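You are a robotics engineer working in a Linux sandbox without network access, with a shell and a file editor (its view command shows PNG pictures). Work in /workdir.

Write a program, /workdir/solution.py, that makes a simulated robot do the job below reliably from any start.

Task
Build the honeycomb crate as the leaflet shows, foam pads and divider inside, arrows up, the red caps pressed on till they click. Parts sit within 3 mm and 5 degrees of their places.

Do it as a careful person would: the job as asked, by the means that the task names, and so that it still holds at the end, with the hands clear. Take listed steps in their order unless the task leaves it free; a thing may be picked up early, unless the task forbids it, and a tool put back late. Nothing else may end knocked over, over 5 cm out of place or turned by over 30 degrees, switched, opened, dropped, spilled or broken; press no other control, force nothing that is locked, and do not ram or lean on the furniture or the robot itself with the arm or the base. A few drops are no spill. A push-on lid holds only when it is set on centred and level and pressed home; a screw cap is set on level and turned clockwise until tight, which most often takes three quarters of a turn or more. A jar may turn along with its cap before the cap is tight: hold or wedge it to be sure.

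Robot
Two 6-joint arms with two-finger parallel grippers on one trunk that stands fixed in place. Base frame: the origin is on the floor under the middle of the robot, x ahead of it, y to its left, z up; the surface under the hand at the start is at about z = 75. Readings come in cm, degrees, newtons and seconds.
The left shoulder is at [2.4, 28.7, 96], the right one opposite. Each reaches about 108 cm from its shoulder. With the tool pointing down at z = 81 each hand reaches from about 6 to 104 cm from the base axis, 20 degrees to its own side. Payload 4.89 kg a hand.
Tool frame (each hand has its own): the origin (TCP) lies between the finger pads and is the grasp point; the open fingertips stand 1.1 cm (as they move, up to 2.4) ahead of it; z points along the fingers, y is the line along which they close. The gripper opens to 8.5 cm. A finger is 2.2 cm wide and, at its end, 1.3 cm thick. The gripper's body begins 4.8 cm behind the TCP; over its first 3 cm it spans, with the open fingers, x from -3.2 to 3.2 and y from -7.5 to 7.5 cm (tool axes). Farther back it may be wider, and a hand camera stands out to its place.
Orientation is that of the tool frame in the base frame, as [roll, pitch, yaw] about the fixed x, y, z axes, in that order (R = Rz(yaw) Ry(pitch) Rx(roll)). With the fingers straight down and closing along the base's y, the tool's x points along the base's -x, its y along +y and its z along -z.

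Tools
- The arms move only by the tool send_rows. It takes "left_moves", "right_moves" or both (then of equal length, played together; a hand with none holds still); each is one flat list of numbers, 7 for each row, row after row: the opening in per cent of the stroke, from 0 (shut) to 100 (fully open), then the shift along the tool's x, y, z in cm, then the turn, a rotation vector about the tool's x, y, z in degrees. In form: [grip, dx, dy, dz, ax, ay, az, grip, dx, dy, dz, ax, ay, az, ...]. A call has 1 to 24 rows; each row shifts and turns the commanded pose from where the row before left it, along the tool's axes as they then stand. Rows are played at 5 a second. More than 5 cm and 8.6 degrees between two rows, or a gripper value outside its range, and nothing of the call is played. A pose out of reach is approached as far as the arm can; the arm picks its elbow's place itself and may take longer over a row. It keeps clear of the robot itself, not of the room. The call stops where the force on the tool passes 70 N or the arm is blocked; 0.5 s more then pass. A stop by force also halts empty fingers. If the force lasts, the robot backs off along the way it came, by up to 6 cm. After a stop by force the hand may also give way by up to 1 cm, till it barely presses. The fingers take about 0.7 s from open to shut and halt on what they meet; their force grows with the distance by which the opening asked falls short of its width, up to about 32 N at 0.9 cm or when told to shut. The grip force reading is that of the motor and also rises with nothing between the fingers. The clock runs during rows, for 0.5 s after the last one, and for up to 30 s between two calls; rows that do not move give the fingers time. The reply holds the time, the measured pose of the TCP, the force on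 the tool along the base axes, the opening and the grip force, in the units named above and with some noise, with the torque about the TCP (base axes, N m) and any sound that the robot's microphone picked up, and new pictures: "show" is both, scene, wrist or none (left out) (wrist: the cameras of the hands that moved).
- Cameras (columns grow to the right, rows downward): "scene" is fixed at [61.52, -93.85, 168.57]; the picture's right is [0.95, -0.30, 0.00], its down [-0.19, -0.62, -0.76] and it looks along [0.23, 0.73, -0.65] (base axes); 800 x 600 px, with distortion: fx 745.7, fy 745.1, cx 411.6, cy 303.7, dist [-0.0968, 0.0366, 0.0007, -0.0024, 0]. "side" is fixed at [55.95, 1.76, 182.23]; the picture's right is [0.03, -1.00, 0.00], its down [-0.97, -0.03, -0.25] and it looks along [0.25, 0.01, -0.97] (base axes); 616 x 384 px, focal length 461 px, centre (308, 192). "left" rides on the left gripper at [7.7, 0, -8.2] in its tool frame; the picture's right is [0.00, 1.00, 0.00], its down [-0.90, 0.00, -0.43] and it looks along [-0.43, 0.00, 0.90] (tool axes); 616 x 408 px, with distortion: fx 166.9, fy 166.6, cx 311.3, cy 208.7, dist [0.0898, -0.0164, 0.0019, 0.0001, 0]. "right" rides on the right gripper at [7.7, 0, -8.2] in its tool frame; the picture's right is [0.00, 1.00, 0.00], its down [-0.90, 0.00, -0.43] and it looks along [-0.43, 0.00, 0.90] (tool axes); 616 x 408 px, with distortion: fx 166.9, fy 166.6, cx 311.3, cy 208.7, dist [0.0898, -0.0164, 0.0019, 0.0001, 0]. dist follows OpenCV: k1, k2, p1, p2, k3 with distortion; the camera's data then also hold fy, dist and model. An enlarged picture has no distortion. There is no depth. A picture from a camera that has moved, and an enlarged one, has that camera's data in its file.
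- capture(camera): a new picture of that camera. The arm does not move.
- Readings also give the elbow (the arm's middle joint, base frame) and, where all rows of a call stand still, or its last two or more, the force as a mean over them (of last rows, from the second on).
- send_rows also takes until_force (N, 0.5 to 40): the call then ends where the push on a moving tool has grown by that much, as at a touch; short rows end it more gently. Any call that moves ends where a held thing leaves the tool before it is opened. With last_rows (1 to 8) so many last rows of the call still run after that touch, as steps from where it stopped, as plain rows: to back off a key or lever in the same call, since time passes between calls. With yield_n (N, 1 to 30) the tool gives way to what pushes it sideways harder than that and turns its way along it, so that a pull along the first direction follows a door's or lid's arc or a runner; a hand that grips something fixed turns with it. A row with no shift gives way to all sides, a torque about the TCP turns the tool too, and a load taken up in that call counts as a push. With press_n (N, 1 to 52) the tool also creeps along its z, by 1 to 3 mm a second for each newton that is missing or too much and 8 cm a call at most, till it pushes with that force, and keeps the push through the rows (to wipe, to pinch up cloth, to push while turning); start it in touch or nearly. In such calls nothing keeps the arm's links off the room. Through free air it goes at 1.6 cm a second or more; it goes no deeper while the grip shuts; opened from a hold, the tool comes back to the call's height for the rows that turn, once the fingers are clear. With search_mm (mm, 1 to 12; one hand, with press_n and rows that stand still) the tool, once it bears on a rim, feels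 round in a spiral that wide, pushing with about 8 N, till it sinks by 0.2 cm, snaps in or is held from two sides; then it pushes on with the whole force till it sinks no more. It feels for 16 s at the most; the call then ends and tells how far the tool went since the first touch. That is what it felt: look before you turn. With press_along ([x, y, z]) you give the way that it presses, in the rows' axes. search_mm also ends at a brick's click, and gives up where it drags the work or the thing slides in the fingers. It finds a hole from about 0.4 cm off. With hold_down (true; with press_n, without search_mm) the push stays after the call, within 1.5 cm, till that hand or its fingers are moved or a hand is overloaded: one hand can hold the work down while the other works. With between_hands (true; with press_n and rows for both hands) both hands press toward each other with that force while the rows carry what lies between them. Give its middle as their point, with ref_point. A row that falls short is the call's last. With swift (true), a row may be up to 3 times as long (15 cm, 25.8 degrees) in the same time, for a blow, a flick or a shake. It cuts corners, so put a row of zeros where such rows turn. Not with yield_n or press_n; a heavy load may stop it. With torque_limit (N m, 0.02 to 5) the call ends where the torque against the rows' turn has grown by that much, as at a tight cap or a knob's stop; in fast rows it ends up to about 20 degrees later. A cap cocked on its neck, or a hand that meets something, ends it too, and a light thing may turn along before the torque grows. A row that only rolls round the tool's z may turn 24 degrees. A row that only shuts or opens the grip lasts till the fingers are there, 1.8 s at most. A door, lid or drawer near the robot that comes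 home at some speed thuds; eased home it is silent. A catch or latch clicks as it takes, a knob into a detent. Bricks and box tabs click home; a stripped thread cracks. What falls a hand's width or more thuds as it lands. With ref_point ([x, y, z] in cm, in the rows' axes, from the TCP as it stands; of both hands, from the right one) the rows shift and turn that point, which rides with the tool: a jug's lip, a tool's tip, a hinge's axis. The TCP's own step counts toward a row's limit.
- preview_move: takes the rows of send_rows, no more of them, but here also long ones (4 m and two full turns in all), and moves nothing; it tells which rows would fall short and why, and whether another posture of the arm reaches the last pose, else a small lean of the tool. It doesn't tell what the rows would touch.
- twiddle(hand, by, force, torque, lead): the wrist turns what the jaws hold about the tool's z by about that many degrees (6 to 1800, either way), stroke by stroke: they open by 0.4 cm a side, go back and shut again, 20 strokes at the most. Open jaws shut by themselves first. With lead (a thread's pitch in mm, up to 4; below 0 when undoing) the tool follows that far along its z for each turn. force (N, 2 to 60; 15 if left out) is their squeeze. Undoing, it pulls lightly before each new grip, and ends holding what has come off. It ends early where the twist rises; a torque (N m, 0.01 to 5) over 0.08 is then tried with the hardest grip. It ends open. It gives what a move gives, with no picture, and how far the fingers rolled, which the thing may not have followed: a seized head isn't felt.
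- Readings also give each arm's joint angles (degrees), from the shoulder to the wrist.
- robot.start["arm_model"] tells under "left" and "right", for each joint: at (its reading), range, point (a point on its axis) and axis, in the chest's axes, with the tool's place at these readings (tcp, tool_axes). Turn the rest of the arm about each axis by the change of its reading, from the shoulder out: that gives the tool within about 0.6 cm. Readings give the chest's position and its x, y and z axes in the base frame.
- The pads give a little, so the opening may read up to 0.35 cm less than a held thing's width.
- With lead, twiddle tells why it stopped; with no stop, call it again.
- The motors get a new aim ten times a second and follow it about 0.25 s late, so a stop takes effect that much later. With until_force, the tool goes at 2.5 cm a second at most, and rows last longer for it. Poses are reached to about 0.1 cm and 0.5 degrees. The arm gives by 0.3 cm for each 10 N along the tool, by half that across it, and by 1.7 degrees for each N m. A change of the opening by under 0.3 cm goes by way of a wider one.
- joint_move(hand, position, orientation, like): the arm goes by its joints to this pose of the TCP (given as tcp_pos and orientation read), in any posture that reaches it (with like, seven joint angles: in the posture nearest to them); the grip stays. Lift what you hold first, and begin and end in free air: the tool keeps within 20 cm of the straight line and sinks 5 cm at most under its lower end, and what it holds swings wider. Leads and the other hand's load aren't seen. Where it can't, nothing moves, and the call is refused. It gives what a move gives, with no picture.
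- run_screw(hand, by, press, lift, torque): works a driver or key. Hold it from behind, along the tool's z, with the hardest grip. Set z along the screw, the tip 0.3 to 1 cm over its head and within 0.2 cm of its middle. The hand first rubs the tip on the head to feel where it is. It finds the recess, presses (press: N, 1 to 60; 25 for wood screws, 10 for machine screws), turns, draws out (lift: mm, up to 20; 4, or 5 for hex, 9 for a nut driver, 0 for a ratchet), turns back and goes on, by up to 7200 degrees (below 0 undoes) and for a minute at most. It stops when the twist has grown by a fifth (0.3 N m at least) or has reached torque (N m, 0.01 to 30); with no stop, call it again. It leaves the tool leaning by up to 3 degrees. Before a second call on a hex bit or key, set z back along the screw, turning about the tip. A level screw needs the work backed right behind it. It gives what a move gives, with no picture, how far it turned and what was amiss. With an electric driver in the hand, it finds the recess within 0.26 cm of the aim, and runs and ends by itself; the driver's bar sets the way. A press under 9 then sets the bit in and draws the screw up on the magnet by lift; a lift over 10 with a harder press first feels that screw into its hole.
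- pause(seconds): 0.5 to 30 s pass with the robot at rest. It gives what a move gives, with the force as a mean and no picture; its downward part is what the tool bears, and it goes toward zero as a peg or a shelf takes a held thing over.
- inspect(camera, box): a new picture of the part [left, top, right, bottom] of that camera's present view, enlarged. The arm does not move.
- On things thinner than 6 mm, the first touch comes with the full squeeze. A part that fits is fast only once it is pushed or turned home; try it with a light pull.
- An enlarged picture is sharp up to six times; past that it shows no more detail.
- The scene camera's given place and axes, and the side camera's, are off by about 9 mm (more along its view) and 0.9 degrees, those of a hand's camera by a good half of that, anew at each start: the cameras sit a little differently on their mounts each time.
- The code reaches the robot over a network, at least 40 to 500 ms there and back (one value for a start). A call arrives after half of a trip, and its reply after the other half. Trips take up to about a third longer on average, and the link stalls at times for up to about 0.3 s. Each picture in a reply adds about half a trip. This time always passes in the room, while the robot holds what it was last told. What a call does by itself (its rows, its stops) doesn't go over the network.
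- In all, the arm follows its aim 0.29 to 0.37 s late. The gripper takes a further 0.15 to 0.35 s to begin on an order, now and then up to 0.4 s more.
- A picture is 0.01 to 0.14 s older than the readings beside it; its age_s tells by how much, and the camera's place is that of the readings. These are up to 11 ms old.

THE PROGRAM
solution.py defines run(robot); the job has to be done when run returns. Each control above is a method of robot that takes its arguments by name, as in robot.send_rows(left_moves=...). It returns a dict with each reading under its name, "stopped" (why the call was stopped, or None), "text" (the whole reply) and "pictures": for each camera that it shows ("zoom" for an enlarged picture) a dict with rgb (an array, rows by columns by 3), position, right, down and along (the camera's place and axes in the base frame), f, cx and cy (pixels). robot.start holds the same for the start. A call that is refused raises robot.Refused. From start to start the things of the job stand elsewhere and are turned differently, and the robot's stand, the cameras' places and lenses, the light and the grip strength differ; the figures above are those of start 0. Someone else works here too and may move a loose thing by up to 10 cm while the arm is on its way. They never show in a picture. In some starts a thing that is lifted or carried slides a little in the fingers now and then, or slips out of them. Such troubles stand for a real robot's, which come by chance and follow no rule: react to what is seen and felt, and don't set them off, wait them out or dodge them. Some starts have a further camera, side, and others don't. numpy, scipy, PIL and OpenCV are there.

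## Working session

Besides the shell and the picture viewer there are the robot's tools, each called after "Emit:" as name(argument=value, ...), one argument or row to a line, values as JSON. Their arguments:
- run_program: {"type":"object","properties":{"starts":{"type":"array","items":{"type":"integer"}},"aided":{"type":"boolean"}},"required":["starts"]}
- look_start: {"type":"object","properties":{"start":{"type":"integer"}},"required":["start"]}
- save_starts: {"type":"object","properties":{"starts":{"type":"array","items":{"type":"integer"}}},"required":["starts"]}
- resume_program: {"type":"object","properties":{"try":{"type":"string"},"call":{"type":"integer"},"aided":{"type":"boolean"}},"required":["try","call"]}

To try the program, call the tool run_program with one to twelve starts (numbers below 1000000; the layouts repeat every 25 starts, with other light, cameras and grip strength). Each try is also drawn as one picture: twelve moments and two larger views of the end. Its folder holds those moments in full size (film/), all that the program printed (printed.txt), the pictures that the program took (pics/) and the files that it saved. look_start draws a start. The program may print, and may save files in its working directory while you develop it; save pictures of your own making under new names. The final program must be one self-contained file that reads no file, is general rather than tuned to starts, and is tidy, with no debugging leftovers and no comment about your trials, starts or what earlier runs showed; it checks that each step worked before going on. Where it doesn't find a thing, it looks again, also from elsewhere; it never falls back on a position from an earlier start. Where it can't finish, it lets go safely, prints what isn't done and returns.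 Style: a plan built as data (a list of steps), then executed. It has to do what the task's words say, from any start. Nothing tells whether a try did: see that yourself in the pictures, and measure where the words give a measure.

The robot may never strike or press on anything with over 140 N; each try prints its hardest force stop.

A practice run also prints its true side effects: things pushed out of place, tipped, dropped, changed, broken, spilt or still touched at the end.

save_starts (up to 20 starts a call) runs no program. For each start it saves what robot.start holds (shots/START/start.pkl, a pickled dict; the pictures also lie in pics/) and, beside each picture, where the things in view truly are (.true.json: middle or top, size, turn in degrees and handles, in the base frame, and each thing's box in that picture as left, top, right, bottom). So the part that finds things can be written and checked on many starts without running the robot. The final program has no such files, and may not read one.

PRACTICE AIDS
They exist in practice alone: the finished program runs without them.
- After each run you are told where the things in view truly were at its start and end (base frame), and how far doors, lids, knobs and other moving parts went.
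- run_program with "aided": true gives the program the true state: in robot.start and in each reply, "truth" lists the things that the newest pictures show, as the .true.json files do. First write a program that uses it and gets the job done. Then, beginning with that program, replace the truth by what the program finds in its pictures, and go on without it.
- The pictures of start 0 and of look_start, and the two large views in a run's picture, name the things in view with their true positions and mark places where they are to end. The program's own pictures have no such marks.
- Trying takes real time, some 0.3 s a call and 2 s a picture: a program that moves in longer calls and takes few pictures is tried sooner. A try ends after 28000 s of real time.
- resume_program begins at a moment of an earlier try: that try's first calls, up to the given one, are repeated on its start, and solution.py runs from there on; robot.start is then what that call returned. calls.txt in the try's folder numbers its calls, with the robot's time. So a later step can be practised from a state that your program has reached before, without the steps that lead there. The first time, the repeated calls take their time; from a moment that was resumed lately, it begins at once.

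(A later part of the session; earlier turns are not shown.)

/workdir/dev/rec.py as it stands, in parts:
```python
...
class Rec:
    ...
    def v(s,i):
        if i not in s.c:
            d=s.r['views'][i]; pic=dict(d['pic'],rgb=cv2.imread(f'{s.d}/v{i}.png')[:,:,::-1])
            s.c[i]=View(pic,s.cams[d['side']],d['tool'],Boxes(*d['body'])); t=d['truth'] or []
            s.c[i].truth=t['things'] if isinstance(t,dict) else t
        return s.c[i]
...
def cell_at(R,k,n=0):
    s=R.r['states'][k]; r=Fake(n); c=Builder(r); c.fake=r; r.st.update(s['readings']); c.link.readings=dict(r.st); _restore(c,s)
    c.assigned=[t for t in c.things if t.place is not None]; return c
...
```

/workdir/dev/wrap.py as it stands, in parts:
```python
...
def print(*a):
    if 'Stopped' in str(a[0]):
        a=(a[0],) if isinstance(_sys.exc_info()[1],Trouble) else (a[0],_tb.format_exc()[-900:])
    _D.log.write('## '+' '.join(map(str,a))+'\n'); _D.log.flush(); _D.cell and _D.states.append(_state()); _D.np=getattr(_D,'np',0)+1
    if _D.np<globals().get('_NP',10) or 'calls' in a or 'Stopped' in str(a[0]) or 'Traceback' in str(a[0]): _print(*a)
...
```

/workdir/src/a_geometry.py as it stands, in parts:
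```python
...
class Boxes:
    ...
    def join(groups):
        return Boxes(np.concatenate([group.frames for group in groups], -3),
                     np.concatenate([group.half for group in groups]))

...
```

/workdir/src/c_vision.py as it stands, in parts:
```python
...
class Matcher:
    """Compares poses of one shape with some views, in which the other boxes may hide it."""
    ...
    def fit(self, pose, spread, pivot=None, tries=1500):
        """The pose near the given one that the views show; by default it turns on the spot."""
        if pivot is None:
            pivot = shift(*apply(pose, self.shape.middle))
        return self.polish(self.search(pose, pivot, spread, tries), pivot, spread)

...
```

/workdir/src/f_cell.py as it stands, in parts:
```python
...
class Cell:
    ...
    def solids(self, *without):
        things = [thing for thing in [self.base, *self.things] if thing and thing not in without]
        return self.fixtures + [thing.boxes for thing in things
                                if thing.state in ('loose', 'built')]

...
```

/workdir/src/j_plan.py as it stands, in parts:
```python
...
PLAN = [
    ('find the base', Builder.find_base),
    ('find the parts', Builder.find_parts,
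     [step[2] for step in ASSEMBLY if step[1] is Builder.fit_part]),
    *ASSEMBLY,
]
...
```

```bash
cd /workdir; cat src/h_handler.py src/i_builder.py src/j_plan.py
```

```text
# ---------------------------------------------------------------- handling one part

CAUGHT = 0.5                # so deep in its guides, a part can no longer fall
ASIDE = [(0, 0), (0, 0), (0.2, 0), (-0.2, 0), (0, 0.2), (0, -0.2), (0, 0)]


class Handler(Finder):
    """Takes parts, sets them down, presses and shoves them, and looks at the outcome."""

    def views_of(self, hand, shape, *poses):
        """The part as the working hand sees it, and with the crate as the other hand does."""
        points = np.concatenate([apply(pose, shape.vertices) for pose in poses])
        points = np.r_[points + 1.5, points - 1.5]
        crate = apply(self.base.pose, BASE.vertices)
        return [self.picture(hand, points), self.picture(self.other(hand), np.r_[points, crate])]

    def confirm(self, hand, thing):
        """Looks once more at a part from just above it, in case it has been moved."""
        view = self.picture(hand, around(thing.middle, thing.shape.radius + 2))
        matcher = Matcher(thing.shape, [view], self.solids(thing))
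        spin = np.array([0, 0, 0, 0, 0, thing.shape is not CAP or abs(thing.pose[2, 2]) < 0.9])
        near = matcher.fit(thing.pose, (0.4, 0.4, 0, 0, 0, 0) + 2 * spin, tries=500)
        rivals = [matcher.fit(thing.pose, (3, 3, 0, 0, 0, 0) + 12 * spin),
                  *matcher.look_alikes(near.pose)]
        if not near.likely or max(rivals, key=Fit.merit).beats(near, 0.15):
            thing.state = 'lost'
            raise Trouble(f'the {thing.shape.name} is not where it was')
        thing.pose = near.pose

    def pick(self, grasp):
        hand, thing, grips = grasp.hand, grasp.thing, grasp.grips
        self.watch(self.other(hand))
        self.travel(hand, hovering(thing.pose @ grasp.tool, thing), grips.opening)
        self.confirm(hand, thing)
        tool = thing.pose @ grasp.tool
        above = hovering(tool, thing)
        hand.settle(above)
        if not hand.feel(raised(tool, 0.3)):
            hand.settle(tool)
        arrived = hand.pose
        if difference(arrived, tool)[0] < 0.35:
            hand.set_grip(0)
        if abs(hand.opening - grips.width) > 0.45:
            hand.set_grip(grips.opening)
            hand.feel(above)
            thing.state = 'lost'
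            raise Trouble(f'the fingers did not get hold of the {thing.shape.name}')
        hold = shift(*(inv(arrived) @ tool)[:3, 3] * (1, 0, 1)) @ inv(grasp.tool)
        hand.load = Load(thing, hold, hand.opening, grips.release)
        thing.state, thing.pressed = 'held', False
        self.lift(hand)

    def lift(self, hand):
        """Draws the load up till it is clear of everything."""
        if hand.feel(self.passage(hand).freed(hand.pose), force=20):
            raise Trouble(f'the {hand.load.thing.shape.name} is caught')

    def measure_hold(self, hand, views):
        """Finds how the load sits in the fingers, where it may have slid."""
        load, tool = hand.load, hand.pose
        shape = load.thing.shape
        matcher = Matcher(shape, views, self.solids())
        swing = {PAD: (12, 4, 1.5), CAP: (0, 0, 0)}.get(shape, (2, 4, 1.5))
        fit = matcher.fit(tool @ load.hold, (0.6, 0.2, 0.6, *swing), tool)
        slid = matcher.fit(tool @ load.hold, (2.5, 0.3, 2.5, swing[0], 25, 2), tool, 5000)
        fit = slid if slid.beats(fit, 0.08 * (shape is CAP)) else fit
        rival = max([fit, *matcher.look_alikes(fit.pose)], key=Fit.merit)
        fit = rival if rival.beats(fit, 0.06) else fit
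        fit = fit if shape is CAP else matcher.right_way(fit, 0.3)
        if fit.good:
            load.hold = inv(tool) @ fit.pose
        return fit.good

    def follow_base(self, views):
        """The base has some play in its jig, and takes along what is built on it."""
        fit = Matcher(BASE, views, self.solids(self.base)).fit(
            self.base.pose, (0.2, 0.2, 0, 0, 0, 0.6), tries=300)
        change = fit.pose @ inv(self.base.pose) if fit.good else np.eye(4)
        for thing in [self.base, *self.things]:
            if thing.state == 'built':
                thing.pose = change @ thing.pose
        return change

    def lowest(self, hand, goal):
        """How near to its goal the hand has room to bring the load, and to let go of it."""
        heights = np.arange(0, WALL_HEIGHT + 1, 0.05)
        passage = self.prospect(hand, hand.load.thing, (hand.load.width, hand.load.release))
        room = passage.gaps(lifted(heights) @ goal @ inv(hand.load.hold))
        return heights[np.argmax(np.r_[room[:-1] > 0.15, True])]

    def lower(self, hand, goal, entry, floor, aside):
        """Guides the load down toward its goal; tells whether it may be let go there."""
        shape, hold = hand.load.thing.shape, hand.load.hold
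        frame = shift(*goal[:3, 3]) @ turn(z=heading(goal[:3, 1]) - 90)

        def tool(along, across, height, lean=0.0):
            return frame @ shift(along, across, height) @ turn(y=lean) @ inv(hold @ inv(goal) @ frame)

        def height():
            return (hand.pose @ hold)[2, 3] - goal[2, 3]

        along, across = aside
        if entry == WALL_HEIGHT:
            lean = math.degrees(0.72 / shape.size[0])
            steps = [tool(-0.35, across, entry + 0.75, lean), tool(-0.35, across, entry, lean),
                     tool(0.12 + along, across, entry, lean),
                     tool(0.12 + along, across, entry - 0.9, lean)]
        else:
            steps = [tool(along, across, max(entry, floor) + 0.4),
                     tool(along, across, max(entry - 0.9, floor, 0.3))]
        hand.feel(steps[0])
        hand.settle(steps[0], hold[:3, 3])
        for step in steps[1:]:
            hand.feel(step)
        if entry and height() > entry - CAUGHT:
            return False
        if floor > 0.3:
            hand.settle(tool(0, 0, floor), hold[:3, 3])
            return True
        force = 4 if not entry else 18 if shape is CAP else 12
        for level in [*np.arange(entry - 1.6, 0.6, -3), -0.4]:
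            if hand.feel(tool(0, 0, level), force=force):
                break
        return height() < 0.5 or entry in (0, WALL_HEIGHT)

    def let_go(self, hand):
        load, hand.load = hand.load, None
        load.thing.pose, load.thing.state = hand.pose @ load.hold, 'loose'
        hand.set_grip(load.release)
        hand.feel(hovering(hand.pose, load.thing), force=10)

    def deliver(self, hand, goal, entry):
        """Brings the load to a goal on the base, in the rack or on the bench, and lets go."""
        thing = hand.load.thing
        on_base = goal[2, 3] > self.base.pose[2, 3] - 1 and self.over_base(goal[:3, 3])
        asides = iter(ASIDE)
        for attempt in range(len(ASIDE)):
            hold = hand.load.hold
            self.travel(hand, shift(z=entry + APPROACH) @ goal @ inv(hold))
            views = self.views_of(hand, thing.shape, hand.pose @ hold)
            if on_base:
                goal = self.follow_base(views) @ goal
            seen = self.measure_hold(hand, views)
            if difference(hold, hand.load.hold)[1] > 6 or not (seen or attempt):
                continue
            floor, clicks = self.lowest(hand, goal), self.link.clicks
            if floor > max(entry - CAUGHT - 0.1, 0.5):
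                break
            if self.lower(hand, goal, entry, floor, next(asides)):
                thing.pressed = self.link.clicks > clicks
                self.let_go(hand)
                return self.examine(hand, thing, goal)
            self.lift(hand)
        raise Trouble(f'the {thing.shape.name} cannot be set down where it is to go')

    def assess(self, thing, views, goal):
        """Finds where near its goal a part has come to rest."""
        shape = thing.shape
        matcher = Matcher(shape, views, self.solids(thing))
        spin = 4 * (shape is not CAP or abs(goal[2, 2]) < 0.9)
        seated = matcher.fit(goal, (0.6, 0.6, 0, 0, 0, spin), tries=500)
        fit = max((matcher.fit(pose, (0.6, 0.6, 0.8, 4, 4, spin)) for pose in (goal, thing.pose)),
                  key=Fit.merit)
        return fit if fit.beats(seated, 0.1) and not shape.sits(fit.pose, goal) else seated

    def examine(self, hand, thing, goal):
        fit = self.assess(thing, self.views_of(hand, thing.shape, thing.pose, goal), goal)
        if fit.edges < 0.55 or fit.colour < 0.3:
            thing.state = 'lost'
            raise Trouble(f'the {thing.shape.name} is not where it was left')
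        thing.pose = fit.pose

    def poke(self, thing, tools, stroke, force, extra=0.0):
        """Moves the shut fingers of the better placed hand by a stroke, from one of the poses."""
        ways = []
        for hand in self.hands:
            starts = Stops(self, hand, thing, tools, [0])
            ends = Stops(self, hand, thing, shift(*stroke * (1, 1, 0)) @ tools, [0])
            ends.check(np.arange(len(tools)))
            ways.append((*starts.best(ends.costs + extra), hand))
        index, cost, hand = min(ways, key=lambda way: way[1])
        if cost == np.inf:
            return None
        above = hovering(tools[index], thing)
        self.watch(self.other(hand))
        self.travel(hand, above, 0)
        if not hand.feel(tools[index]):
            hand.settle(tools[index])
            hand.feel(shift(*stroke) @ tools[index], force=force)
        hand.feel(shift(*-0.6 * unit(stroke)) @ hand.pose, force=20)
        hand.feel(raised(hand.pose, above[2, 3] + 1 - hand.pose[2, 3]), force=10)
        return hand

    def press(self, thing, goal):
        """Pushes a part home."""
        top = apply(thing.pose, (0, 0, thing.shape.size[2]))
        depth = max(0, thing.pose[2, 3] - goal[2, 3])
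        tools = shift(*top) @ spun(24) @ leaning(0, 0) @ shift(z=-fingertip(0) - 0.6)
        hand = self.poke(thing, tools, -UP * (depth + 1.8), 25)
        thing.pressed = True
        if hand:
            self.examine(hand, thing, goal)

    def shove(self, thing, way, aside=0.0):
        """Slides a part by a level vector, pushing so far aside of its middle; returns the hand."""
        frame = shift(*thing.middle) @ turn(z=heading(way))
        outline = apply(inv(frame) @ thing.pose, thing.shape.vertices)
        near = outline[np.abs(outline[:, 1] - aside) < np.abs(outline[:, 1] - aside).min() + 3]
        tools = np.array([leaning(azimuth, 0) @ turn(x, y) for azimuth in (0, 180)
                          for x, y in [(0, 0), (20, 0), (-20, 0), (35, 0), (-35, 0), (0, 25),
                                       (0, -25)]])
        tips = np.array([apply(tool, block(-1.1, 1.1, -0.72, 0.72, 1.4, 2.4)) for tool in tools])
        tools[:, :3, 3] = np.c_[near[:, 0].min() - 0.6 - tips[..., 0].max(1),
                                aside - tips[..., 1].mean(1), -tips[..., 2].min(1)]
        levels = np.linspace(outline[:, 2].min() + 0.35, min(0.85, outline[:, 2].max() - 0.15), 4)
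        tools = (frame @ lifted(levels)[:, None] @ tools).reshape(-1, 4, 4)
        hand = self.poke(thing, tools, way + 0.6 * unit(way), 8, np.repeat(levels, len(tips)))
        if hand:
            thing.pose = shift(*way) @ thing.pose
        return hand


# ---------------------------------------------------------------- building

ROUNDS = 24                 # of moves, for one step of the plan
PATIENCE = 8                # with troubles, for one step of the plan
ENTRY = {PAD: RAIL_HEIGHT, POST: PEG_HEIGHT, DIVIDER: RAIL_HEIGHT, LONG_WALL: WALL_HEIGHT,
         SHORT_WALL: WALL_HEIGHT, LID: PIN_TOP - WALL_HEIGHT,
         CAP: PIN_TOP - WALL_HEIGHT - LID_THICKNESS}
PLAY = {PAD: (0.16, 0.18), DIVIDER: (0.15, 0.4)}    # how far off a part without tight guides may be


class Builder(Handler):
    """Brings the parts to their places, and puts right what goes wrong."""

    def __init__(self, robot):
        super().__init__(robot)
        self.assigned, self.troubles, self.shaken = [], 0, False

    def best_grasp(self, things, targets):
        return best_grasp(self, things, targets, 0.3 * self.troubles)

    def transfer(self, grasp):
        self.pick(grasp)
        self.deliver(grasp.hand, grasp.goal, grasp.entry)

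    def free_spots(self, thing, count):
        """Points on the bench with room for a part, the handiest first."""
        cells = np.mgrid[-4:23, -10:41].reshape(2, -1).T
        spots = np.c_[cells + self.base.pose[:2, 3], np.full(len(cells), self.bench)]
        probes = Boxes.spanning((0, 0, 0, 0, 0.5, 6)).at(twist(np.pad(spots, ((0, 0), (0, 3)))))
        room = probes.gaps(Boxes.join(self.solids(thing)), far=20.0)
        beside = probes.gaps(self.base.boxes, far=20.0)
        reach = np.linalg.norm(spots - self.hands[0].shoulder, axis=1)
        wanted = thing.shape.radius + 2.5
        merit = np.minimum(room, wanted) + 0.7 * np.minimum(beside, 9) - 0.1 * reach
        merit += RANDOM.uniform(0, 0.01 + 0.3 * self.troubles, len(spots))
        chosen = []
        for index in np.argsort(-merit):
            if all(np.linalg.norm(spots[index] - spot) > 3 for spot in chosen):
                chosen.append(spots[index])
            if len(chosen) == count:
                break
        return chosen

    def rests(self, thing):
        """Where a part can be left for a while: at best upright, or else on another side."""
        shape, targets = thing.shape, []
        if shape in BOARDS:
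            slots = np.array([board.home for board in self.things if board.shape in BOARDS])
            feet = (slots[:, None] @ spun(2)).reshape(-1, 4, 4)
            sides = [[turn()], [turn(y=90), turn(y=-90)], [turn(y=180)]]
        else:
            feet = np.concatenate([shift(*spot) @ spun(12) for spot in self.free_spots(thing, 3)])
            sides = [[turn()]]
            sides += [[turn(x=90), turn(y=-90)]] * (shape is POST) + [[turn(x=90)]] * (shape is CAP)
        for turns in sides:
            poses = []
            for side in turns:
                points = apply(side, shape.vertices)
                x, y, _ = apply(side, shape.middle)
                poses += list(feet @ shift(-x, -y, -points[:, 2].min()) @ side)
            poses = np.array(poses)
            others = [other.boxes for other in [self.base, *self.things]
                      if other is not thing and other.state in ('loose', 'built')]
            others += self.fixtures * (shape not in BOARDS)
            poses = poses[shape.solids.at(poses).gaps(Boxes.join(others)) > 0.8]
            if len(poses):
                targets.append(Target(poses, RAIL_HEIGHT * (shape in BOARDS)))
        return targets

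    def put_down(self, hand):
        """Empties a hand at a rest; failing that, on whatever is below it."""
        load = hand.load
        for target in self.rests(load.thing):
            stops = Stops(self, hand, load.thing, target.poses @ inv(load.hold),
                          (load.width, load.release))
            index, cost = stops.best(RANDOM.uniform(0, 0.3 * self.troubles, len(target.poses)))
            if cost < np.inf and self.troubles % 4 < 3:
                self.lift(hand)
                return self.deliver(hand, target.poses[index], target.entry)
        hand.feel(shift(z=self.bench - hand.pose[2, 3]) @ hand.pose, force=4)
        self.let_go(hand)
        load.thing.state = 'lost'

    def recover(self):
        """Empties the hands, finds what has gone astray, and sees whether the crate has suffered."""
        for hand in self.hands:
            if hand.load:
                self.put_down(hand)
        for thing in self.things:
            if thing.state == 'lost':
                self.shaken |= thing.place is not None
                self.relocate(thing)
        if self.shaken:
            self.review()

    def review(self):
        """Looks over the parts that are built in; those that have moved count as loose again."""
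        built = [thing for thing in self.assigned if thing.state == 'built']
        views = self.look(apply(self.base.pose, (0, 0, 4)), 16, 3) if built else []
        self.shaken = False
        if views:
            self.follow_base(views)
        for thing in built:
            known = Matcher(thing.shape, views, self.solids(thing)).judge(thing.pose)
            if known.count < 80:
                continue
            fit = self.assess(thing, views, self.goal_of(thing))
            if max(fit.edges, known.edges) < 0.5:
                thing.state = 'lost'
            elif fit.beats(known, 0.15):
                thing.pose, thing.state = fit.pose, 'loose'

    def dislodge(self, thing):
        """Shoves a part that no hand can take toward the robot and into the open."""
        axes = thing.pose[:3, :2].T
        bearing = heading(axes[np.abs(axes[:, 2]).argmin()])
        ways = 4 * (turn(z=bearing) @ spun(4))[:, :3, 0]
        others = Boxes.join(self.solids(thing))
        room = thing.boxes.at(twist(np.pad(ways + 0.3 * UP, ((0, 0), (0, 3))))).gaps(others)
        merit = np.minimum(room, 3) - 0.5 * ways[:, 0] + RANDOM.uniform(0, self.troubles, 4)
        for index in np.argsort(-merit):
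            on_bench = thing.middle[0] + ways[index, 0] > self.base.pose[0, 3] - 6
            hand = on_bench and room[index] > 0 and self.shove(thing, ways[index])
            if hand:
                return self.confirm(hand, thing)
        raise Trouble(f'no hand can get at the {thing.shape.name}')

    def bring(self, things, place):
        """Sets one of the things in a place, or at least gets it into a better pose for that."""
        shape = things[0].shape
        poses, entry = shape.alike(self.base.pose @ place), ENTRY[shape]
        drops = [0.65 * (shape is PAD), entry - CAUGHT - 0.15]
        grasp = self.best_grasp(things, [Target(poses, entry, drop) for drop in drops])
        if not grasp:
            grasp = self.best_grasp(things[:1], self.rests(things[0]))
        thing = grasp.thing if grasp else things[0]
        if thing.place is None:
            thing.place = place
            self.assigned.append(thing)
        if grasp:
            self.transfer(grasp)
        else:
            self.dislodge(thing)

    def goal_of(self, thing):
        goals = thing.shape.alike(self.base.pose @ thing.place)
        return min(goals, key=lambda goal: difference(goal, thing.pose)[1])

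    def true_up(self, pad, goal):
        """Shoves a pad at the spot where it is farthest off; tells whether there was room to."""
        ends = np.array([(5, 0, 0), (-5, 0, 0)])
        (along, first, _), (_, second, _) = apply(inv(goal) @ pad.pose, ends) - ends
        off, axis, spot = max((along, 0, 0), (first, 1, 5), (second, 1, -5),
                              key=lambda error: abs(error[0]))
        hand = self.shove(pad, -off * goal[:3, axis], spot * np.sign(off))
        if hand:
            self.examine(hand, pad, goal)
        return hand

    def advance(self, thing):
        """Does the next thing that a part needs to sit in its place."""
        shape, goal = thing.shape, self.goal_of(thing)
        off = np.abs(apply(inv(goal), thing.middle) - shape.middle)
        askew = difference(goal, thing.pose)[1] * (shape is not CAP)
        down = shape.sits(thing.pose, goal)
        centred = (off[:2] < PLAY.get(shape, 0.45)).all() and askew < 3
        guided = off[:2].max() < 0.6 and off[2] < ENTRY[shape] - CAUGHT and tilt_of(thing.pose) < 8
        if down and centred and (thing.pressed or shape is not CAP):
            thing.state = 'built'
        elif guided and shape not in PLAY and not thing.pressed:
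            self.press(thing, goal)
        elif not (shape is PAD and down and off.max() < 3 and self.true_up(thing, goal)):
            self.bring([thing], thing.place)

    def persist(self, next_move):
        """Makes moves till none is left, first of all for parts that are not yet in place."""
        self.troubles = 0
        for _ in range(ROUNDS):
            try:
                self.recover()
                unsettled = [thing for thing in self.assigned if thing.state != 'built']
                if any(thing.state == 'lost' for thing in unsettled):
                    continue
                if unsettled:
                    self.advance(unsettled[0])
                elif not next_move():
                    return
            except Trouble as trouble:
                self.troubles += trouble.weight
                if self.troubles >= PATIENCE:
                    raise
                print(f'{trouble}; trying again')
        raise Trouble('too many attempts have failed')

    def fit_part(self, shape, place):
        """Takes a loose part of the shape and sets it in its place on the base."""
        def next_move():
            if any(thing.place is place for thing in self.assigned):
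                return False
            self.bring([thing for thing in self.things
                        if thing.shape is shape and thing.place is None], place)
            return True

        self.persist(next_move)

    def bring_near(self, shape):
        """Moves parts out from behind the base, where the crate would shut the hand out."""
        def next_move():
            behind = [thing for thing in self.things if thing.shape is shape
                      and thing.middle[1] < self.base.pose[1, 3] + 19]
            if behind:
                thing = max(behind, key=lambda thing: thing.middle[1])
                grasp = self.best_grasp([thing], self.rests(thing))
                self.transfer(grasp) if grasp else self.dislodge(thing)
            return behind

        self.persist(next_move)

    def check(self):
        """Looks over the crate and puts right what has moved."""
        self.shaken = True
        self.persist(lambda: False)

    def withdraw(self):
        """Lets go of everything and takes the hands away."""
        for hand, _ in itertools.product(self.hands, range(4)):
            try:
                if hand.load:
                    self.put_down(hand)
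                self.park(hand)
            except Trouble as trouble:
                self.troubles += 1
                print(trouble)


# ---------------------------------------------------------------- the plan

CORNERS = [shift(x * PEG_X, y * PEG_Y) @ turn(z=angle)
           for x, y, angle in ((1, 1, 180), (1, -1, 90), (-1, 1, 270), (-1, -1, 0))]
CHECK = ('look over the crate', Builder.check)


def fitting(title, shape, places):
    return [(title, Builder.fit_part, shape, place) for place in places]


ASSEMBLY = [
    *fitting('lay a foam pad', PAD, [shift(0, side * PAD_OFFSET) for side in (-1, 1)]),
    ('bring the caps within reach', Builder.bring_near, CAP),
    *fitting('set a corner post', POST, CORNERS),
    *fitting('stand the divider', DIVIDER, [shift()]),
    CHECK,
    *fitting('slide in a long wall', LONG_WALL, [shift(0, side * PEG_Y) for side in (-1, 1)]),
    CHECK,
    *fitting('slide in a short wall', SHORT_WALL,
             [shift(side * PEG_X) @ turn(z=90) for side in (1, -1)]),
    CHECK,
    *fitting('put on the lid', LID, [shift(z=WALL_HEIGHT)]),
    *fitting('press on a cap', CAP,
             [corner @ shift(z=WALL_HEIGHT + LID_THICKNESS) for corner in CORNERS]),
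    CHECK,
]

PLAN = [
    ('find the base', Builder.find_base),
    ('find the parts', Builder.find_parts,
     [step[2] for step in ASSEMBLY if step[1] is Builder.fit_part]),
    *ASSEMBLY,
]


def run(robot):
    builder = Builder(robot)
    for number, (title, action, *arguments) in enumerate(PLAN):
        try:
            action(builder, *arguments)
        except Exception as trouble:
            print(f'Stopped: {trouble}. Not done:', '; '.join(step[0] for step in PLAN[number:]))
            break
    else:
        print('The crate is built.')
    builder.withdraw()
```

```bash
cd /workdir; cat dev/wrap.py dev/build.sh dev/sm.sh dev/lg.sh dev/rec.py dev/res.py dev/x1.py dev/fake.py dev/ed.py; cat /tmp/p1.py; nproc; free -g
```

```text
# ======================= development wrapper (not part of the final program)
import pickle as _pk, time as _tm, traceback as _tb
np.set_printoptions(precision=2,suppress=True,linewidth=170)
class _D: views=[]; fits=[]; moves=[]; n=0; truth=None; t0=_tm.process_time(); w0=_tm.time(); cell=None
def _show(T): return np.r_[T[:3,3],Rotation.from_matrix(T[:3,:3]).as_euler('xyz',degrees=True)]
class _Robot:
    def __init__(s,r): s.r=r; s.start=r.start; s.Refused=r.Refused
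    def __getattr__(s,name):
        def call(**kw):
            if _tm.time()-_D.w0>globals().get('_WALL',2100): raise RuntimeError('out of time')
            out=getattr(s.r,name)(**kw); _D.n+=1
            if name=='send_rows': _D.moves.append((kw,{k:out[k] for k in out if k.endswith(('tcp_pos','orientation','ft_force','width','stopped'))}))
            if name=='inspect': _D.truth=out.get('truth')
            if name=='send_rows':
                h='left' if 'left_moves' in kw else 'right'
                heard=[l for l in out['text'].split('\n') if l.startswith('heard')]
                F=np.array(out[h+'_ft_force'])
                _D.log.write(f"{_D.n} t={out['clock']} {h} rows={len(kw[h+'_moves'])//7} {kw.get('until_force','')} p={out[h+'_tcp_pos']} o={out[h+'_orientation']} w={out[h+'_width']} F={F} {out['stopped'] or ''} {heard or ''}\n"); _D.log.flush()
                if (heard and 'snap' not in str(heard)) or (out['stopped'] and 'until_force' not in kw) or np.linalg.norm(F)>20: print(f'  #{_D.n}',h,out[h+'_tcp_pos'],F,(out['stopped'] or '')[:70],heard)
            return out
        return call
_vi=View.__init__
def _view_init(self,picture,camera,tool,body):
    _vi(self,picture,camera,tool,body); self.id=len(_D.views); self.truth=_D.truth
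    _D.views.append(dict(pic={k:v for k,v in picture.items() if k!='rgb'},tool=tool,body=(body.frames,body.half),balance=camera.balance,error=camera.error.copy(),truth=_D.truth,call=_D.n,side=[h.side for h in _D.cell.hands if h.camera is camera][0]))
    cv2.imwrite(f'v{self.id}.png',picture['rgb'][:,:,::-1])
View.__init__=_view_init
_ci=Cell.__init__
def _cell_init(self,robot): _D.cell=self; _ci(self,robot)
Cell.__init__=_cell_init
_NAMES={'post':'corner post','cap':'corner cap','pad':'foam pad','lid':'crate lid','divider':'white divider'}
def _err(shape,pose,views):
    c=apply(pose,shape.middle); ts=[]
    for v in views:
        t=v.truth or []; t=t['things'] if isinstance(t,dict) else t
        ts+=[x for x in t if x['name']==_NAMES.get(shape.name,shape.name)]
    if not ts: return ''
    t=min(ts,key=lambda t:np.linalg.norm(c-t['centre'])); return f"err {c-t['centre']} tilt {tilt_of(pose):.1f}/{t['tilt']}"
_mi=Matcher.__init__
def _m_init(self,shape,views,others=()): _mi(self,shape,views,others); self.others=others
Matcher.__init__=_m_init
_mf=Matcher.fit; _md=Matcher.discover
def _rec(self,kind,f,**kw):
    _D.fits.append(dict(kind=kind,shape=self.shape.name,views=[v.id for v in self.views],errors=[v.camera.error.copy() for v in self.views],others=[(b.frames,b.half) for b in self.others],result=f.pose,edges=f.edges,colour=f.colour,call=_D.n,**kw))
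    _D.log.write(f'   fit{len(_D.fits)-1} {kind} {self.shape.name} v{[v.id for v in self.views]} {_show(f.pose)} e={f.edges:.2f} c={f.colour:.2f} {_err(self.shape,f.pose,self.views)}\n')
def _m_fit(self,pose,spread,pivot=None,tries=1500):
    f=_mf(self,pose,spread,pivot,tries)
    if not getattr(self,'quiet',0): _rec(self,'fit',f,pose=pose,spread=spread,pivot=pivot,tries=tries)
    return f
def _m_disc(self,seeds,spread,count):
    self.quiet=1; fs=_md(self,seeds,spread,count); self.quiet=0
    for f in fs[:2]:
        if f is fs[0] or f.good: _rec(self,'discover',f,spread=spread)
    return fs
Matcher.fit=_m_fit; Matcher.discover=_m_disc
_mh=Handler.measure_hold
def _mh2(self,hand,views):
    h=hand.load.hold; r=_mh(self,hand,views); d=difference(h,hand.load.hold); _D.log.write(f'   hold {hand.load.thing.shape.name} {r} {d[0]:.2f} {d[1]:.1f} {"SLID" if d[0]>.9 or d[1]>4 else ""}\n'); return r
Handler.measure_hold=_mh2
_SN={s.name:s for s in (BASE,POST,LID,PAD,CAP,*BOARDS)}
def _state():
    c=_D.cell
    return dict(call=_D.n,step=_D.step,cams={h.side:(h.camera.error.copy(),h.camera.balance) for h in c.hands},base=c.base.pose.copy() if c.base else None,bench=c.bench,
      things=[(t.shape.name,t.pose.copy(),t.home.copy(),t.state) for t in c.things],extra=[{k:v for k,v in vars(t).items() if k not in('shape','pose','home','state')} for t in c.things],fixtures=[(b.frames,b.half) for b in c.fixtures],
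      hands={h.side:(h.grip,h.aim.copy(),h.load and (c.things.index(h.load.thing),h.load.hold.copy(),h.load.width,h.load.release)) for h in c.hands},
      readings={k:v for k,v in c.link.readings.items() if k not in ('pictures','truth')})
def _restore(c,s):
    for h in c.hands: h.camera.error,h.camera.balance=s['cams'][h.side]
    c.base=Thing(BASE,s['base'],s['base'],'built'); c.bench=s['base'][2,3]-DECK_HEIGHT
    c.things=[Thing(_SN[n],p,hm,st) for n,p,hm,st in s['things']]
    for t,e in zip(c.things,s.get('extra',[])): vars(t).update(e)
    hs=[t.pose for t in c.things]
    for t in c.things: t.pose=t.home
    c.fixtures=[]; c.add_fixtures()
    for t,p in zip(c.things,hs): t.pose=p
    for h in c.hands:
        if 'hands' in s:
            h.grip,h.aim,ld=s['hands'][h.side]; h.load=ld and Load(c.things[ld[0]],*ld[1:])
_D.states=[]; _D.step=0
def _stepped(k,title,action):
    def go(*a):
        _D.step=k; _D.states.append(_state()); _D.log.write(f'== {k} {title}\n'); return action(*a)
    return go
PLAN[:]=[(s[0],_stepped(k,s[0],s[1]),*s[2:]) for k,s in enumerate(PLAN)]
_print=print
import warnings as _wn, sys as _sys; _wn.filterwarnings('ignore',message='Gimbal')
def print(*a):
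    if 'Stopped' in str(a[0]):
        a=(a[0],) if isinstance(_sys.exc_info()[1],Trouble) else (a[0],_tb.format_exc()[-900:])
    _D.log.write('## '+' '.join(map(str,a))+'\n'); _D.log.flush(); _D.cell and _D.states.append(_state()); _D.np=getattr(_D,'np',0)+1
    if _D.np<globals().get('_NP',10) or 'calls' in a or 'Stopped' in str(a[0]) or 'Traceback' in str(a[0]): _print(*a)
_run=run
def run(robot):
    _D.log=open('log.txt','w')
    try: globals().get('_script',_run)(_Robot(robot))
    except Exception: print(_tb.format_exc()[-1500:])
    finally:
        c=_D.cell
        _pk.dump(dict(states=_D.states,moves=_D.moves,views=_D.views,fits=_D.fits,cams={h.side:(h.camera.error,h.camera.balance) for h in c.hands},base=c.base.pose if c.base else None,things=[(t.shape.name,t.pose,t.home,t.state) for t in c.things]),open('rec.pkl','wb'))
#!/bin/bash
cd /workdir
if [ "$1" = final ]; then cat src/[a-z]_*.py > solution.py; else cat src/[a-z]_*.py dev/wrap.py > solution.py; fi
python3 -c "import ast;ast.parse(open('solution.py').read())" && wc -l solution.py
#!/bin/bash
# sm.sh run : steps, prints, with call numbers
awk '/^[0-9]+ t=/{n=$1} /^== /{printf "[%s:%s] ", $2, n} /^## |SLID/{printf "\n  %s: %s\n", n, substr($0,1,110)}' /workdir/runs/$1/log.txt
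#!/bin/bash
# lg.sh run from to : condensed log between call numbers
awk -v a=$2 -v b=$3 '/^[0-9]+ t=/{n=$1} n>=a && n<=b' /workdir/runs/$1/log.txt | sed -E 's/ t=[0-9.]+//; s/rows=/r/; s/ F=/ /; s/ +/ /g; s/, /,/g; s/stopped in row ([0-9]+) \([a-z]+ hand\): /STOP\1 /; s/ fit / /; s/ v\[[0-9,]*\]//; s/left/L/; s/right/R/; s/ [po]=/ /g' | cut -c1-${4:-135}
exec(open('/workdir/dev/t.py').read()); exec(open('/workdir/dev/fake.py').read())
SN={s.name:s for s in (BASE,POST,LID,PAD,CAP,*BOARDS)}
class Rec:
    def __init__(s,d):
        s.d='/workdir/runs/'+d; s.r=pickle.load(open(s.d+'/rec.pkl','rb')); s.c={}
        s.cams={h:Camera(e,b) for h,(e,b) in s.r['cams'].items()}
        s.base=s.r['base']
    def v(s,i):
        if i not in s.c:
            d=s.r['views'][i]; pic=dict(d['pic'],rgb=cv2.imread(f'{s.d}/v{i}.png')[:,:,::-1])
            s.c[i]=View(pic,s.cams[d['side']],d['tool'],Boxes(*d['body'])); t=d['truth'] or []
            s.c[i].truth=t['things'] if isinstance(t,dict) else t
        return s.c[i]
    def m(s,k):
        f=s.r['fits'][k]; return Matcher(SN[f['shape']],[s.v(i) for i in f['views']],[Boxes(*b) for b in f['others']]),f
    def showfit(s,ks,sc=1,nc=2):
        ims=[];names=[]
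        for k in ks:
            m,f=s.m(k)
            for i in range(len(m.views)): ims.append(overlay(m,f['result'],i,sc)); names.append(f"fit{k} v{f['views'][i]}")
        sheet(ims,nc,names=names)
    def showviews(s,ids,nc=3,sc=1):
        sheet([cv2.resize(cv2.imread(f'{s.d}/v{i}.png'),None,fx=sc,fy=sc) for i in ids],nc,names=[f'v{i}' for i in ids])
_w=open('/workdir/dev/wrap.py').read(); _SN=SN; exec(_w[_w.index('def _restore'):_w.index('_D.states=[]')])
def cell_at(R,k,n=0):
    s=R.r['states'][k]; r=Fake(n); c=Builder(r); c.fake=r; r.st.update(s['readings']); c.link.readings=dict(r.st); _restore(c,s)
    c.assigned=[t for t in c.things if t.place is not None]; return c
def states(R): return [(k,s['step'],s['call']) for k,s in enumerate(R.r['states'])]
# res.py RUN CALL|end START [script]: dev build that resumes with the recorded state
import sys,pickle,base64,subprocess,zlib,numpy as np
run,call,n=sys.argv[1:4]
subprocess.run(['/workdir/dev/build.sh'])
r=pickle.load(open(f'/workdir/runs/{run}/rec.pkl','rb'))
s=dict(cams=r['cams'],base=np.array([[0,-1,0,75.2],[1,0,0,4],[0,0,1,80.3],[0,0,0,1.]]),things=[(a,h,h,'loose') for a,p,h,_ in r['things']],step=2) if call=='home' else [s for s in r['states'] if s['call']==int(call)][-1]
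st=pickle.load(open(f'/workdir/shots/{n}/start.pkl','rb'))
keep={'arm_model':st['arm_model'],'pictures':{k:dict(v,rgb=v['rgb'].shape) for k,v in st['pictures'].items() if k in('left','right')}}
blob=base64.b64encode(zlib.compress(pickle.dumps((s,keep))))
open('/workdir/solution.py','a').write(f'''
import base64 as _b64, zlib as _zl
_S,_K=_pk.loads(_zl.decompress(_b64.b64decode({blob!r})))
for _p in _K['pictures'].values(): _p['rgb']=np.full(_p['rgb'],128,np.uint8)
_ci0=Cell.__init__
def _ci2(self,robot):
    robot.start=dict(robot.start,**_K); _ci0(self,robot); _restore(self,_S)
Cell.__init__=_ci2
del PLAN[:_S['step']]
'''+(open(sys.argv[4]).read() if len(sys.argv)>4 else ''))
_NP=99
def _tr(c,h,name,quiet=False):
    c.picture(h,np.zeros((0,3))); t=_D.truth; t=t['things'] if isinstance(t,dict) else t
    t=[x for x in t if x['name']==name and (x['tilt']>5 or 'wall' not in name)]
    if not quiet: print([(x['centre'],x['yaw'],x['tilt']) for x in t])
    return t
def _script(robot):
    c=Builder(robot); L,R=c.hands
    for h in c.hands: c.park(h)
    lid=[t for t in c.things if t.shape is LID][0]
    corner=min((apply(lid.pose,(x*12.5,y*9.2,0)) for x,y in SIGNS),key=lambda p:p[0]+p[1])
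    b=unit((lid.pose[:3,0]*np.sign(lid.pose[:3,0]@(lid.middle-corner))+lid.pose[:3,1]*np.sign(lid.pose[:3,1]@(lid.middle-corner))))
    tool=shift(*(corner+1.5*b))@shift(z=0.3+fingertip(4.5))@leaning(heading(b),0)
    c.travel(L,shift(z=4)@tool,7.0); L.feel(tool); L.settle(tool); print(L.pose[:3,3]-tool[:3,3]); _tr(c,L,'crate lid')
    for w in (5.0,4.6,0):
        L.set_grip(w); print('corner grip',w,'width',L.opening,L.force, c.link.readings['left_gripper_force'])
    L.move(L.pose); print(L.opening); _tr(c,L,'crate lid')
    L.feel(shift(z=2)@L.pose,force=15); print('lifted',L.opening,L.force); _tr(c,L,'crate lid')
    L.feel(shift(z=-2)@L.pose); L.set_grip(7.5); L.feel(shift(z=5)@L.pose); _tr(c,L,'crate lid')
# kinematic stand-in for planning tests
class Fake:
    def __init__(s,n=0):
        s.start=pickle.load(open(f'/workdir/shots/{n}/start.pkl','rb')); s.st=dict(s.start); s.st['text']=''; s.st['stopped']=None; s.n=0
    def put(s,h,p,o,w=8.5):
        s.st[h+'_tcp_pos']=list(p); s.st[h+'_orientation']=list(o); s.st[h+'_width']=w
    def send_rows(s,**kw):
        s.n+=1
        for h in ('left','right'):
            if h+'_moves' in kw:
                T=tool_of(s.st,h)
                for r in np.reshape(kw[h+'_moves'],(-1,7)): T=T@twist(r[1:])
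                w=r[0]*8.5/100
                s.put(h,T[:3,3],Rotation.from_matrix(T[:3,:3]).as_euler('xyz',degrees=True),max(w,getattr(s,'width',{}).get(h,0)))
        return dict(s.st)
import json
SH={'corner post':POST,'corner cap':CAP,'foam pad':PAD,'crate lid':LID,'white divider':DIVIDER,'long wall':LONG_WALL,'short wall':SHORT_WALL}
def truthlist(n):
    out=[]
    for f in glob.glob(f'/workdir/shots/{n}/pics/*.true.json'):
        d=json.load(open(f)); d=d['things'] if isinstance(d,dict) else d
        for t in d:
            if not any(t['name']==u['name'] and np.linalg.norm(np.subtract(t['centre'],u['centre']))<.5 for u in out): out.append(t)
    return out
def truecell(n,cls=None):
    r=Fake(n); c=(cls or Builder)(r); b=shift(75.2,4,80.3)@turn(z=90); c.base=Thing(BASE,b,b,'built'); c.fake=r
    for t in truthlist(n):
        sh=SH[t['name']]
        if sh in (POST,*BOARDS): continue
        p=shift(*t['centre'][:2],75)@turn(z=t['yaw']); c.things.append(Thing(sh,p,p))
    for y,a in ((-30.5,180),(-25.5,90),(-20.5,0),(-15.5,-90)):
        p=shift(90,y,75.8)@turn(z=a); c.things.append(Thing(POST,p,p))
    for x,sh in ((66.4,SHORT_WALL),(69.7,SHORT_WALL),(73,DIVIDER),(76.3,LONG_WALL),(79.6,LONG_WALL)):
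        p=shift(x,-24.5,75.8)@turn(z=90); c.things.append(Thing(sh,p,p))
    c.add_fixtures()
    return c
CORN=[((-1,-1),0),((1,-1),90),((1,1),180),((-1,1),270)]
PLACES=[(PAD,shift(0,-3.7)),(PAD,shift(0,3.7))]+[(POST,shift(x*10.5,y*7.2)@turn(z=a)) for (x,y),a in CORN]+[(DIVIDER,shift())]+[(LONG_WALL,shift(0,y)) for y in (-7.2,7.2)]+[(SHORT_WALL,shift(x)@turn(z=90)) for x in (10.5,-10.5)]+[(LID,shift(z=9.95))]+[(CAP,shift(x*10.5,y*7.2,11.45)) for (x,y),a in CORN]
def sub(f,a,b):
    f='/workdir/'+f; s=open(f).read(); assert s.count(a)==1,(f,a,s.count(a)); open(f,'w').write(s.replace(a,b))
def cut(f,a,b,new):
    f='/workdir/'+f; s=open(f).read(); assert s.count(a)==1,(f,a,s.count(a)); i=s.index(a); j=s.index(b,i+1) if b else len(s); open(f,'w').write(s[:i]+new+s[j:])
exec(open('/workdir/dev/t.py').read()); exec(open('/workdir/dev/fake.py').read())
for n in map(int,sys.argv[1:]):
    c=truecell(n); out=[]; t0=time.time()
    for title,act,*a in ASSEMBLY:
        if act is Builder.fit_part:
            shape,place=a; things=[t for t in c.things if t.shape is shape and t.place is None]
            poses=shape.alike(c.base.pose@place)
            g=c.best_grasp(things,[Target(poses,ENTRY[shape],0.65*(shape is PAD))])
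            if not g:
                out.append(f'{shape.name}:NONE{things[0].middle[:2].round()}'); t=things[0]; t.pose=poses[0]
            else:
                t=g.thing; T=g.goal@g.tool; P=t.pose@g.tool
                out.append(f'{shape.name[0]}{g.hand.side[0].upper()}{g.cost:.1f}/{180-tilt_of(P):.0f},{180-tilt_of(T):.0f}'); t.pose=g.goal
            t.place=place; t.state='built'
        elif act is Builder.bring_near:
            for t in sorted([t for t in c.things if t.shape is CAP],key=lambda t:-t.middle[1]):
                g=c.best_grasp([t],c.rests(t))
                out.append(f'st{g.hand.side[0].upper()}{g.cost:.1f}({g.goal[0,3]:.0f},{g.goal[1,3]:.0f})' if g else 'stNONE')
                if g: t.pose=g.goal
    print(n,f'{time.time()-t0:.0f}s',' '.join(out),flush=True)
2
               total        used        free      shared  buff/cache   available
Mem:               3           0           3           0           0           3
Swap:              0           0           0
```

```bash
cd /workdir; ls runs | tail -12; cat runs/02[45]_*/log.txt | grep -o "heard.*" | sed -E 's/[0-9.]+//g' | sort | uniq -c | sort -rn | head; cat > /tmp/rv.py <<'E'
exec(open('/workdir/dev/rec.py').read())
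import re
for run in sys.argv[1:]:
    R=Rec(run); st=R.r['states']
    for k,s in enumerate(st):
        if PLAN[s['step']][0].startswith('look over') and (k==0 or st[k-1]['step']!=s['step']):
            vs=[i for i,v in enumerate(R.r['views']) if v['call']>s['call']][:3]
            c=cell_at(R,k); views=[R.v(i) for i in vs]; out=[]
            for t in c.things:
                if t.state=='built':
                    m=Matcher(t.shape,views,c.solids(t)); f=m.fit(t.pose,(.3,.3,.2,1,1,1),tries=300)
                    out.append(f'{t.shape.name[:2]}{f.count}/{f.edges:.2f}/{f.colour:.1f}')
            print(run,s['step'],' '.join(out),flush=True)
E
time python3 /tmp/rv.py $(cd runs; ls -d 025_*25 025_*31 025_*29 2>/dev/null)
```

```text
023_start12
023_start8
024_start12
024_start8
025_start25
025_start27
025_start29
025_start30
025_start31
025_start32
025_start34
025_start35
     33 heard: snap']
     10 heard: pop']
      4 heard: thud']
      1 heard and 'snap' not in str(heard)) or (out['stopped'] and 'until_force' not in kw) or nplinalgnorm(F)>: print(f'  #{_Dn}',h,out[h+'_tcp_pos'],F,(out['stopped'] or '')[:],heard)
025_start25 10 pa200/0.94/1.0 pa243/0.81/1.0 po784/0.87/0.8 po714/0.86/0.7 po593/0.86/0.8 po711/0.83/0.7 di381/0.91/0.7
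025_start25 13 pa157/0.94/0.9 pa177/0.94/0.9 po482/0.86/0.8 po523/0.91/0.5 po593/0.90/0.6 po409/0.91/0.8 lo327/0.95/1.0 lo381/0.97/0.9 di401/0.88/0.7
025_start25 16 pa147/0.97/0.9 pa178/0.97/0.9 po359/0.91/0.6 po349/0.91/0.7 po379/0.80/0.6 po371/0.88/0.5 lo327/0.97/0.9 lo386/0.98/0.9 di272/0.87/0.7 sh234/0.94/0.9 sh234/0.96/0.9
025_start25 22 li638/0.93/1.0 pa4/0.00/0.0 pa4/0.00/0.0 ca134/0.97/0.7 ca150/0.93/0.7 ca150/0.92/0.8 ca66/0.92/0.7 po4/0.00/0.0 po45/0.87/0.5 po17/0.47/0.0 po51/0.92/0.5 lo89/0.94/0.8 lo4/0.00/0.0 di4/0.00/0.0 sh4/0.00/0.0 sh4/0.00/0.0
025_start29 10 pa222/0.94/1.0 pa263/0.95/1.0 po787/0.89/0.8 po804/0.88/0.7 po778/0.83/0.7 po808/0.85/0.7 di425/0.92/0.8
025_start29 13 pa165/0.95/0.9 pa169/0.96/0.9 po442/0.92/0.8 po481/0.92/0.5 po529/0.88/0.7 po395/0.95/0.8 lo378/0.98/0.9 lo367/0.98/1.0 di385/0.89/0.7
025_start29 16 pa159/0.96/0.9 pa171/0.98/0.9 po246/0.92/0.8 po387/0.92/0.5 po311/0.90/0.5 po292/0.90/0.5 lo358/0.96/0.9 lo342/0.99/1.0 di270/0.82/0.7 sh208/0.98/0.9 sh238/0.95/1.0
025_start29 22 li640/0.88/0.9 pa4/0.00/0.0 pa4/0.00/0.0 ca150/0.91/0.8 ca112/0.96/0.7 ca150/0.91/0.8 ca78/0.94/0.6 po4/0.00/0.0 po52/0.92/0.5 po4/0.00/0.0 po74/0.85/0.5 lo4/0.00/0.0 lo92/0.96/0.8 di4/0.00/0.0 sh4/0.00/0.0 sh4/0.00/0.0
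025_start31 10 pa209/0.96/1.0 pa235/0.96/1.0 po761/0.91/0.7 po799/0.88/0.7 po699/0.90/0.8 po838/0.88/0.7 di381/0.96/0.7
025_start31 13 pa200/0.96/0.9 pa151/0.96/0.9 po474/0.92/0.7 po447/0.96/0.6 po577/0.93/0.6 po384/0.94/0.7 lo368/0.99/0.9 lo334/0.98/0.9 di396/0.93/0.8
025_start31 16 pa221/0.97/0.9 pa146/0.97/0.9 po334/0.91/0.6 po339/0.94/0.6 po357/0.86/0.6 po261/0.94/0.4 lo383/0.99/0.9 lo323/0.98/0.9 di261/0.87/0.8 sh222/0.98/0.9 sh212/0.95/0.9
025_start31 22 li635/0.95/0.9 pa4/0.00/0.0 pa4/0.00/0.0 ca79/0.95/0.7 ca144/0.92/0.7 ca110/0.96/0.7 ca152/0.94/0.7 po10/0.60/0.0 po62/0.94/0.6 po4/0.00/0.0 po84/0.79/0.5 lo4/0.00/0.0 lo93/0.95/0.8 di4/0.00/0.0 sh4/0.00/0.0 sh4/0.00/0.0
real	0m26.601s
user	0m25.805s
sys	0m0.789s
```

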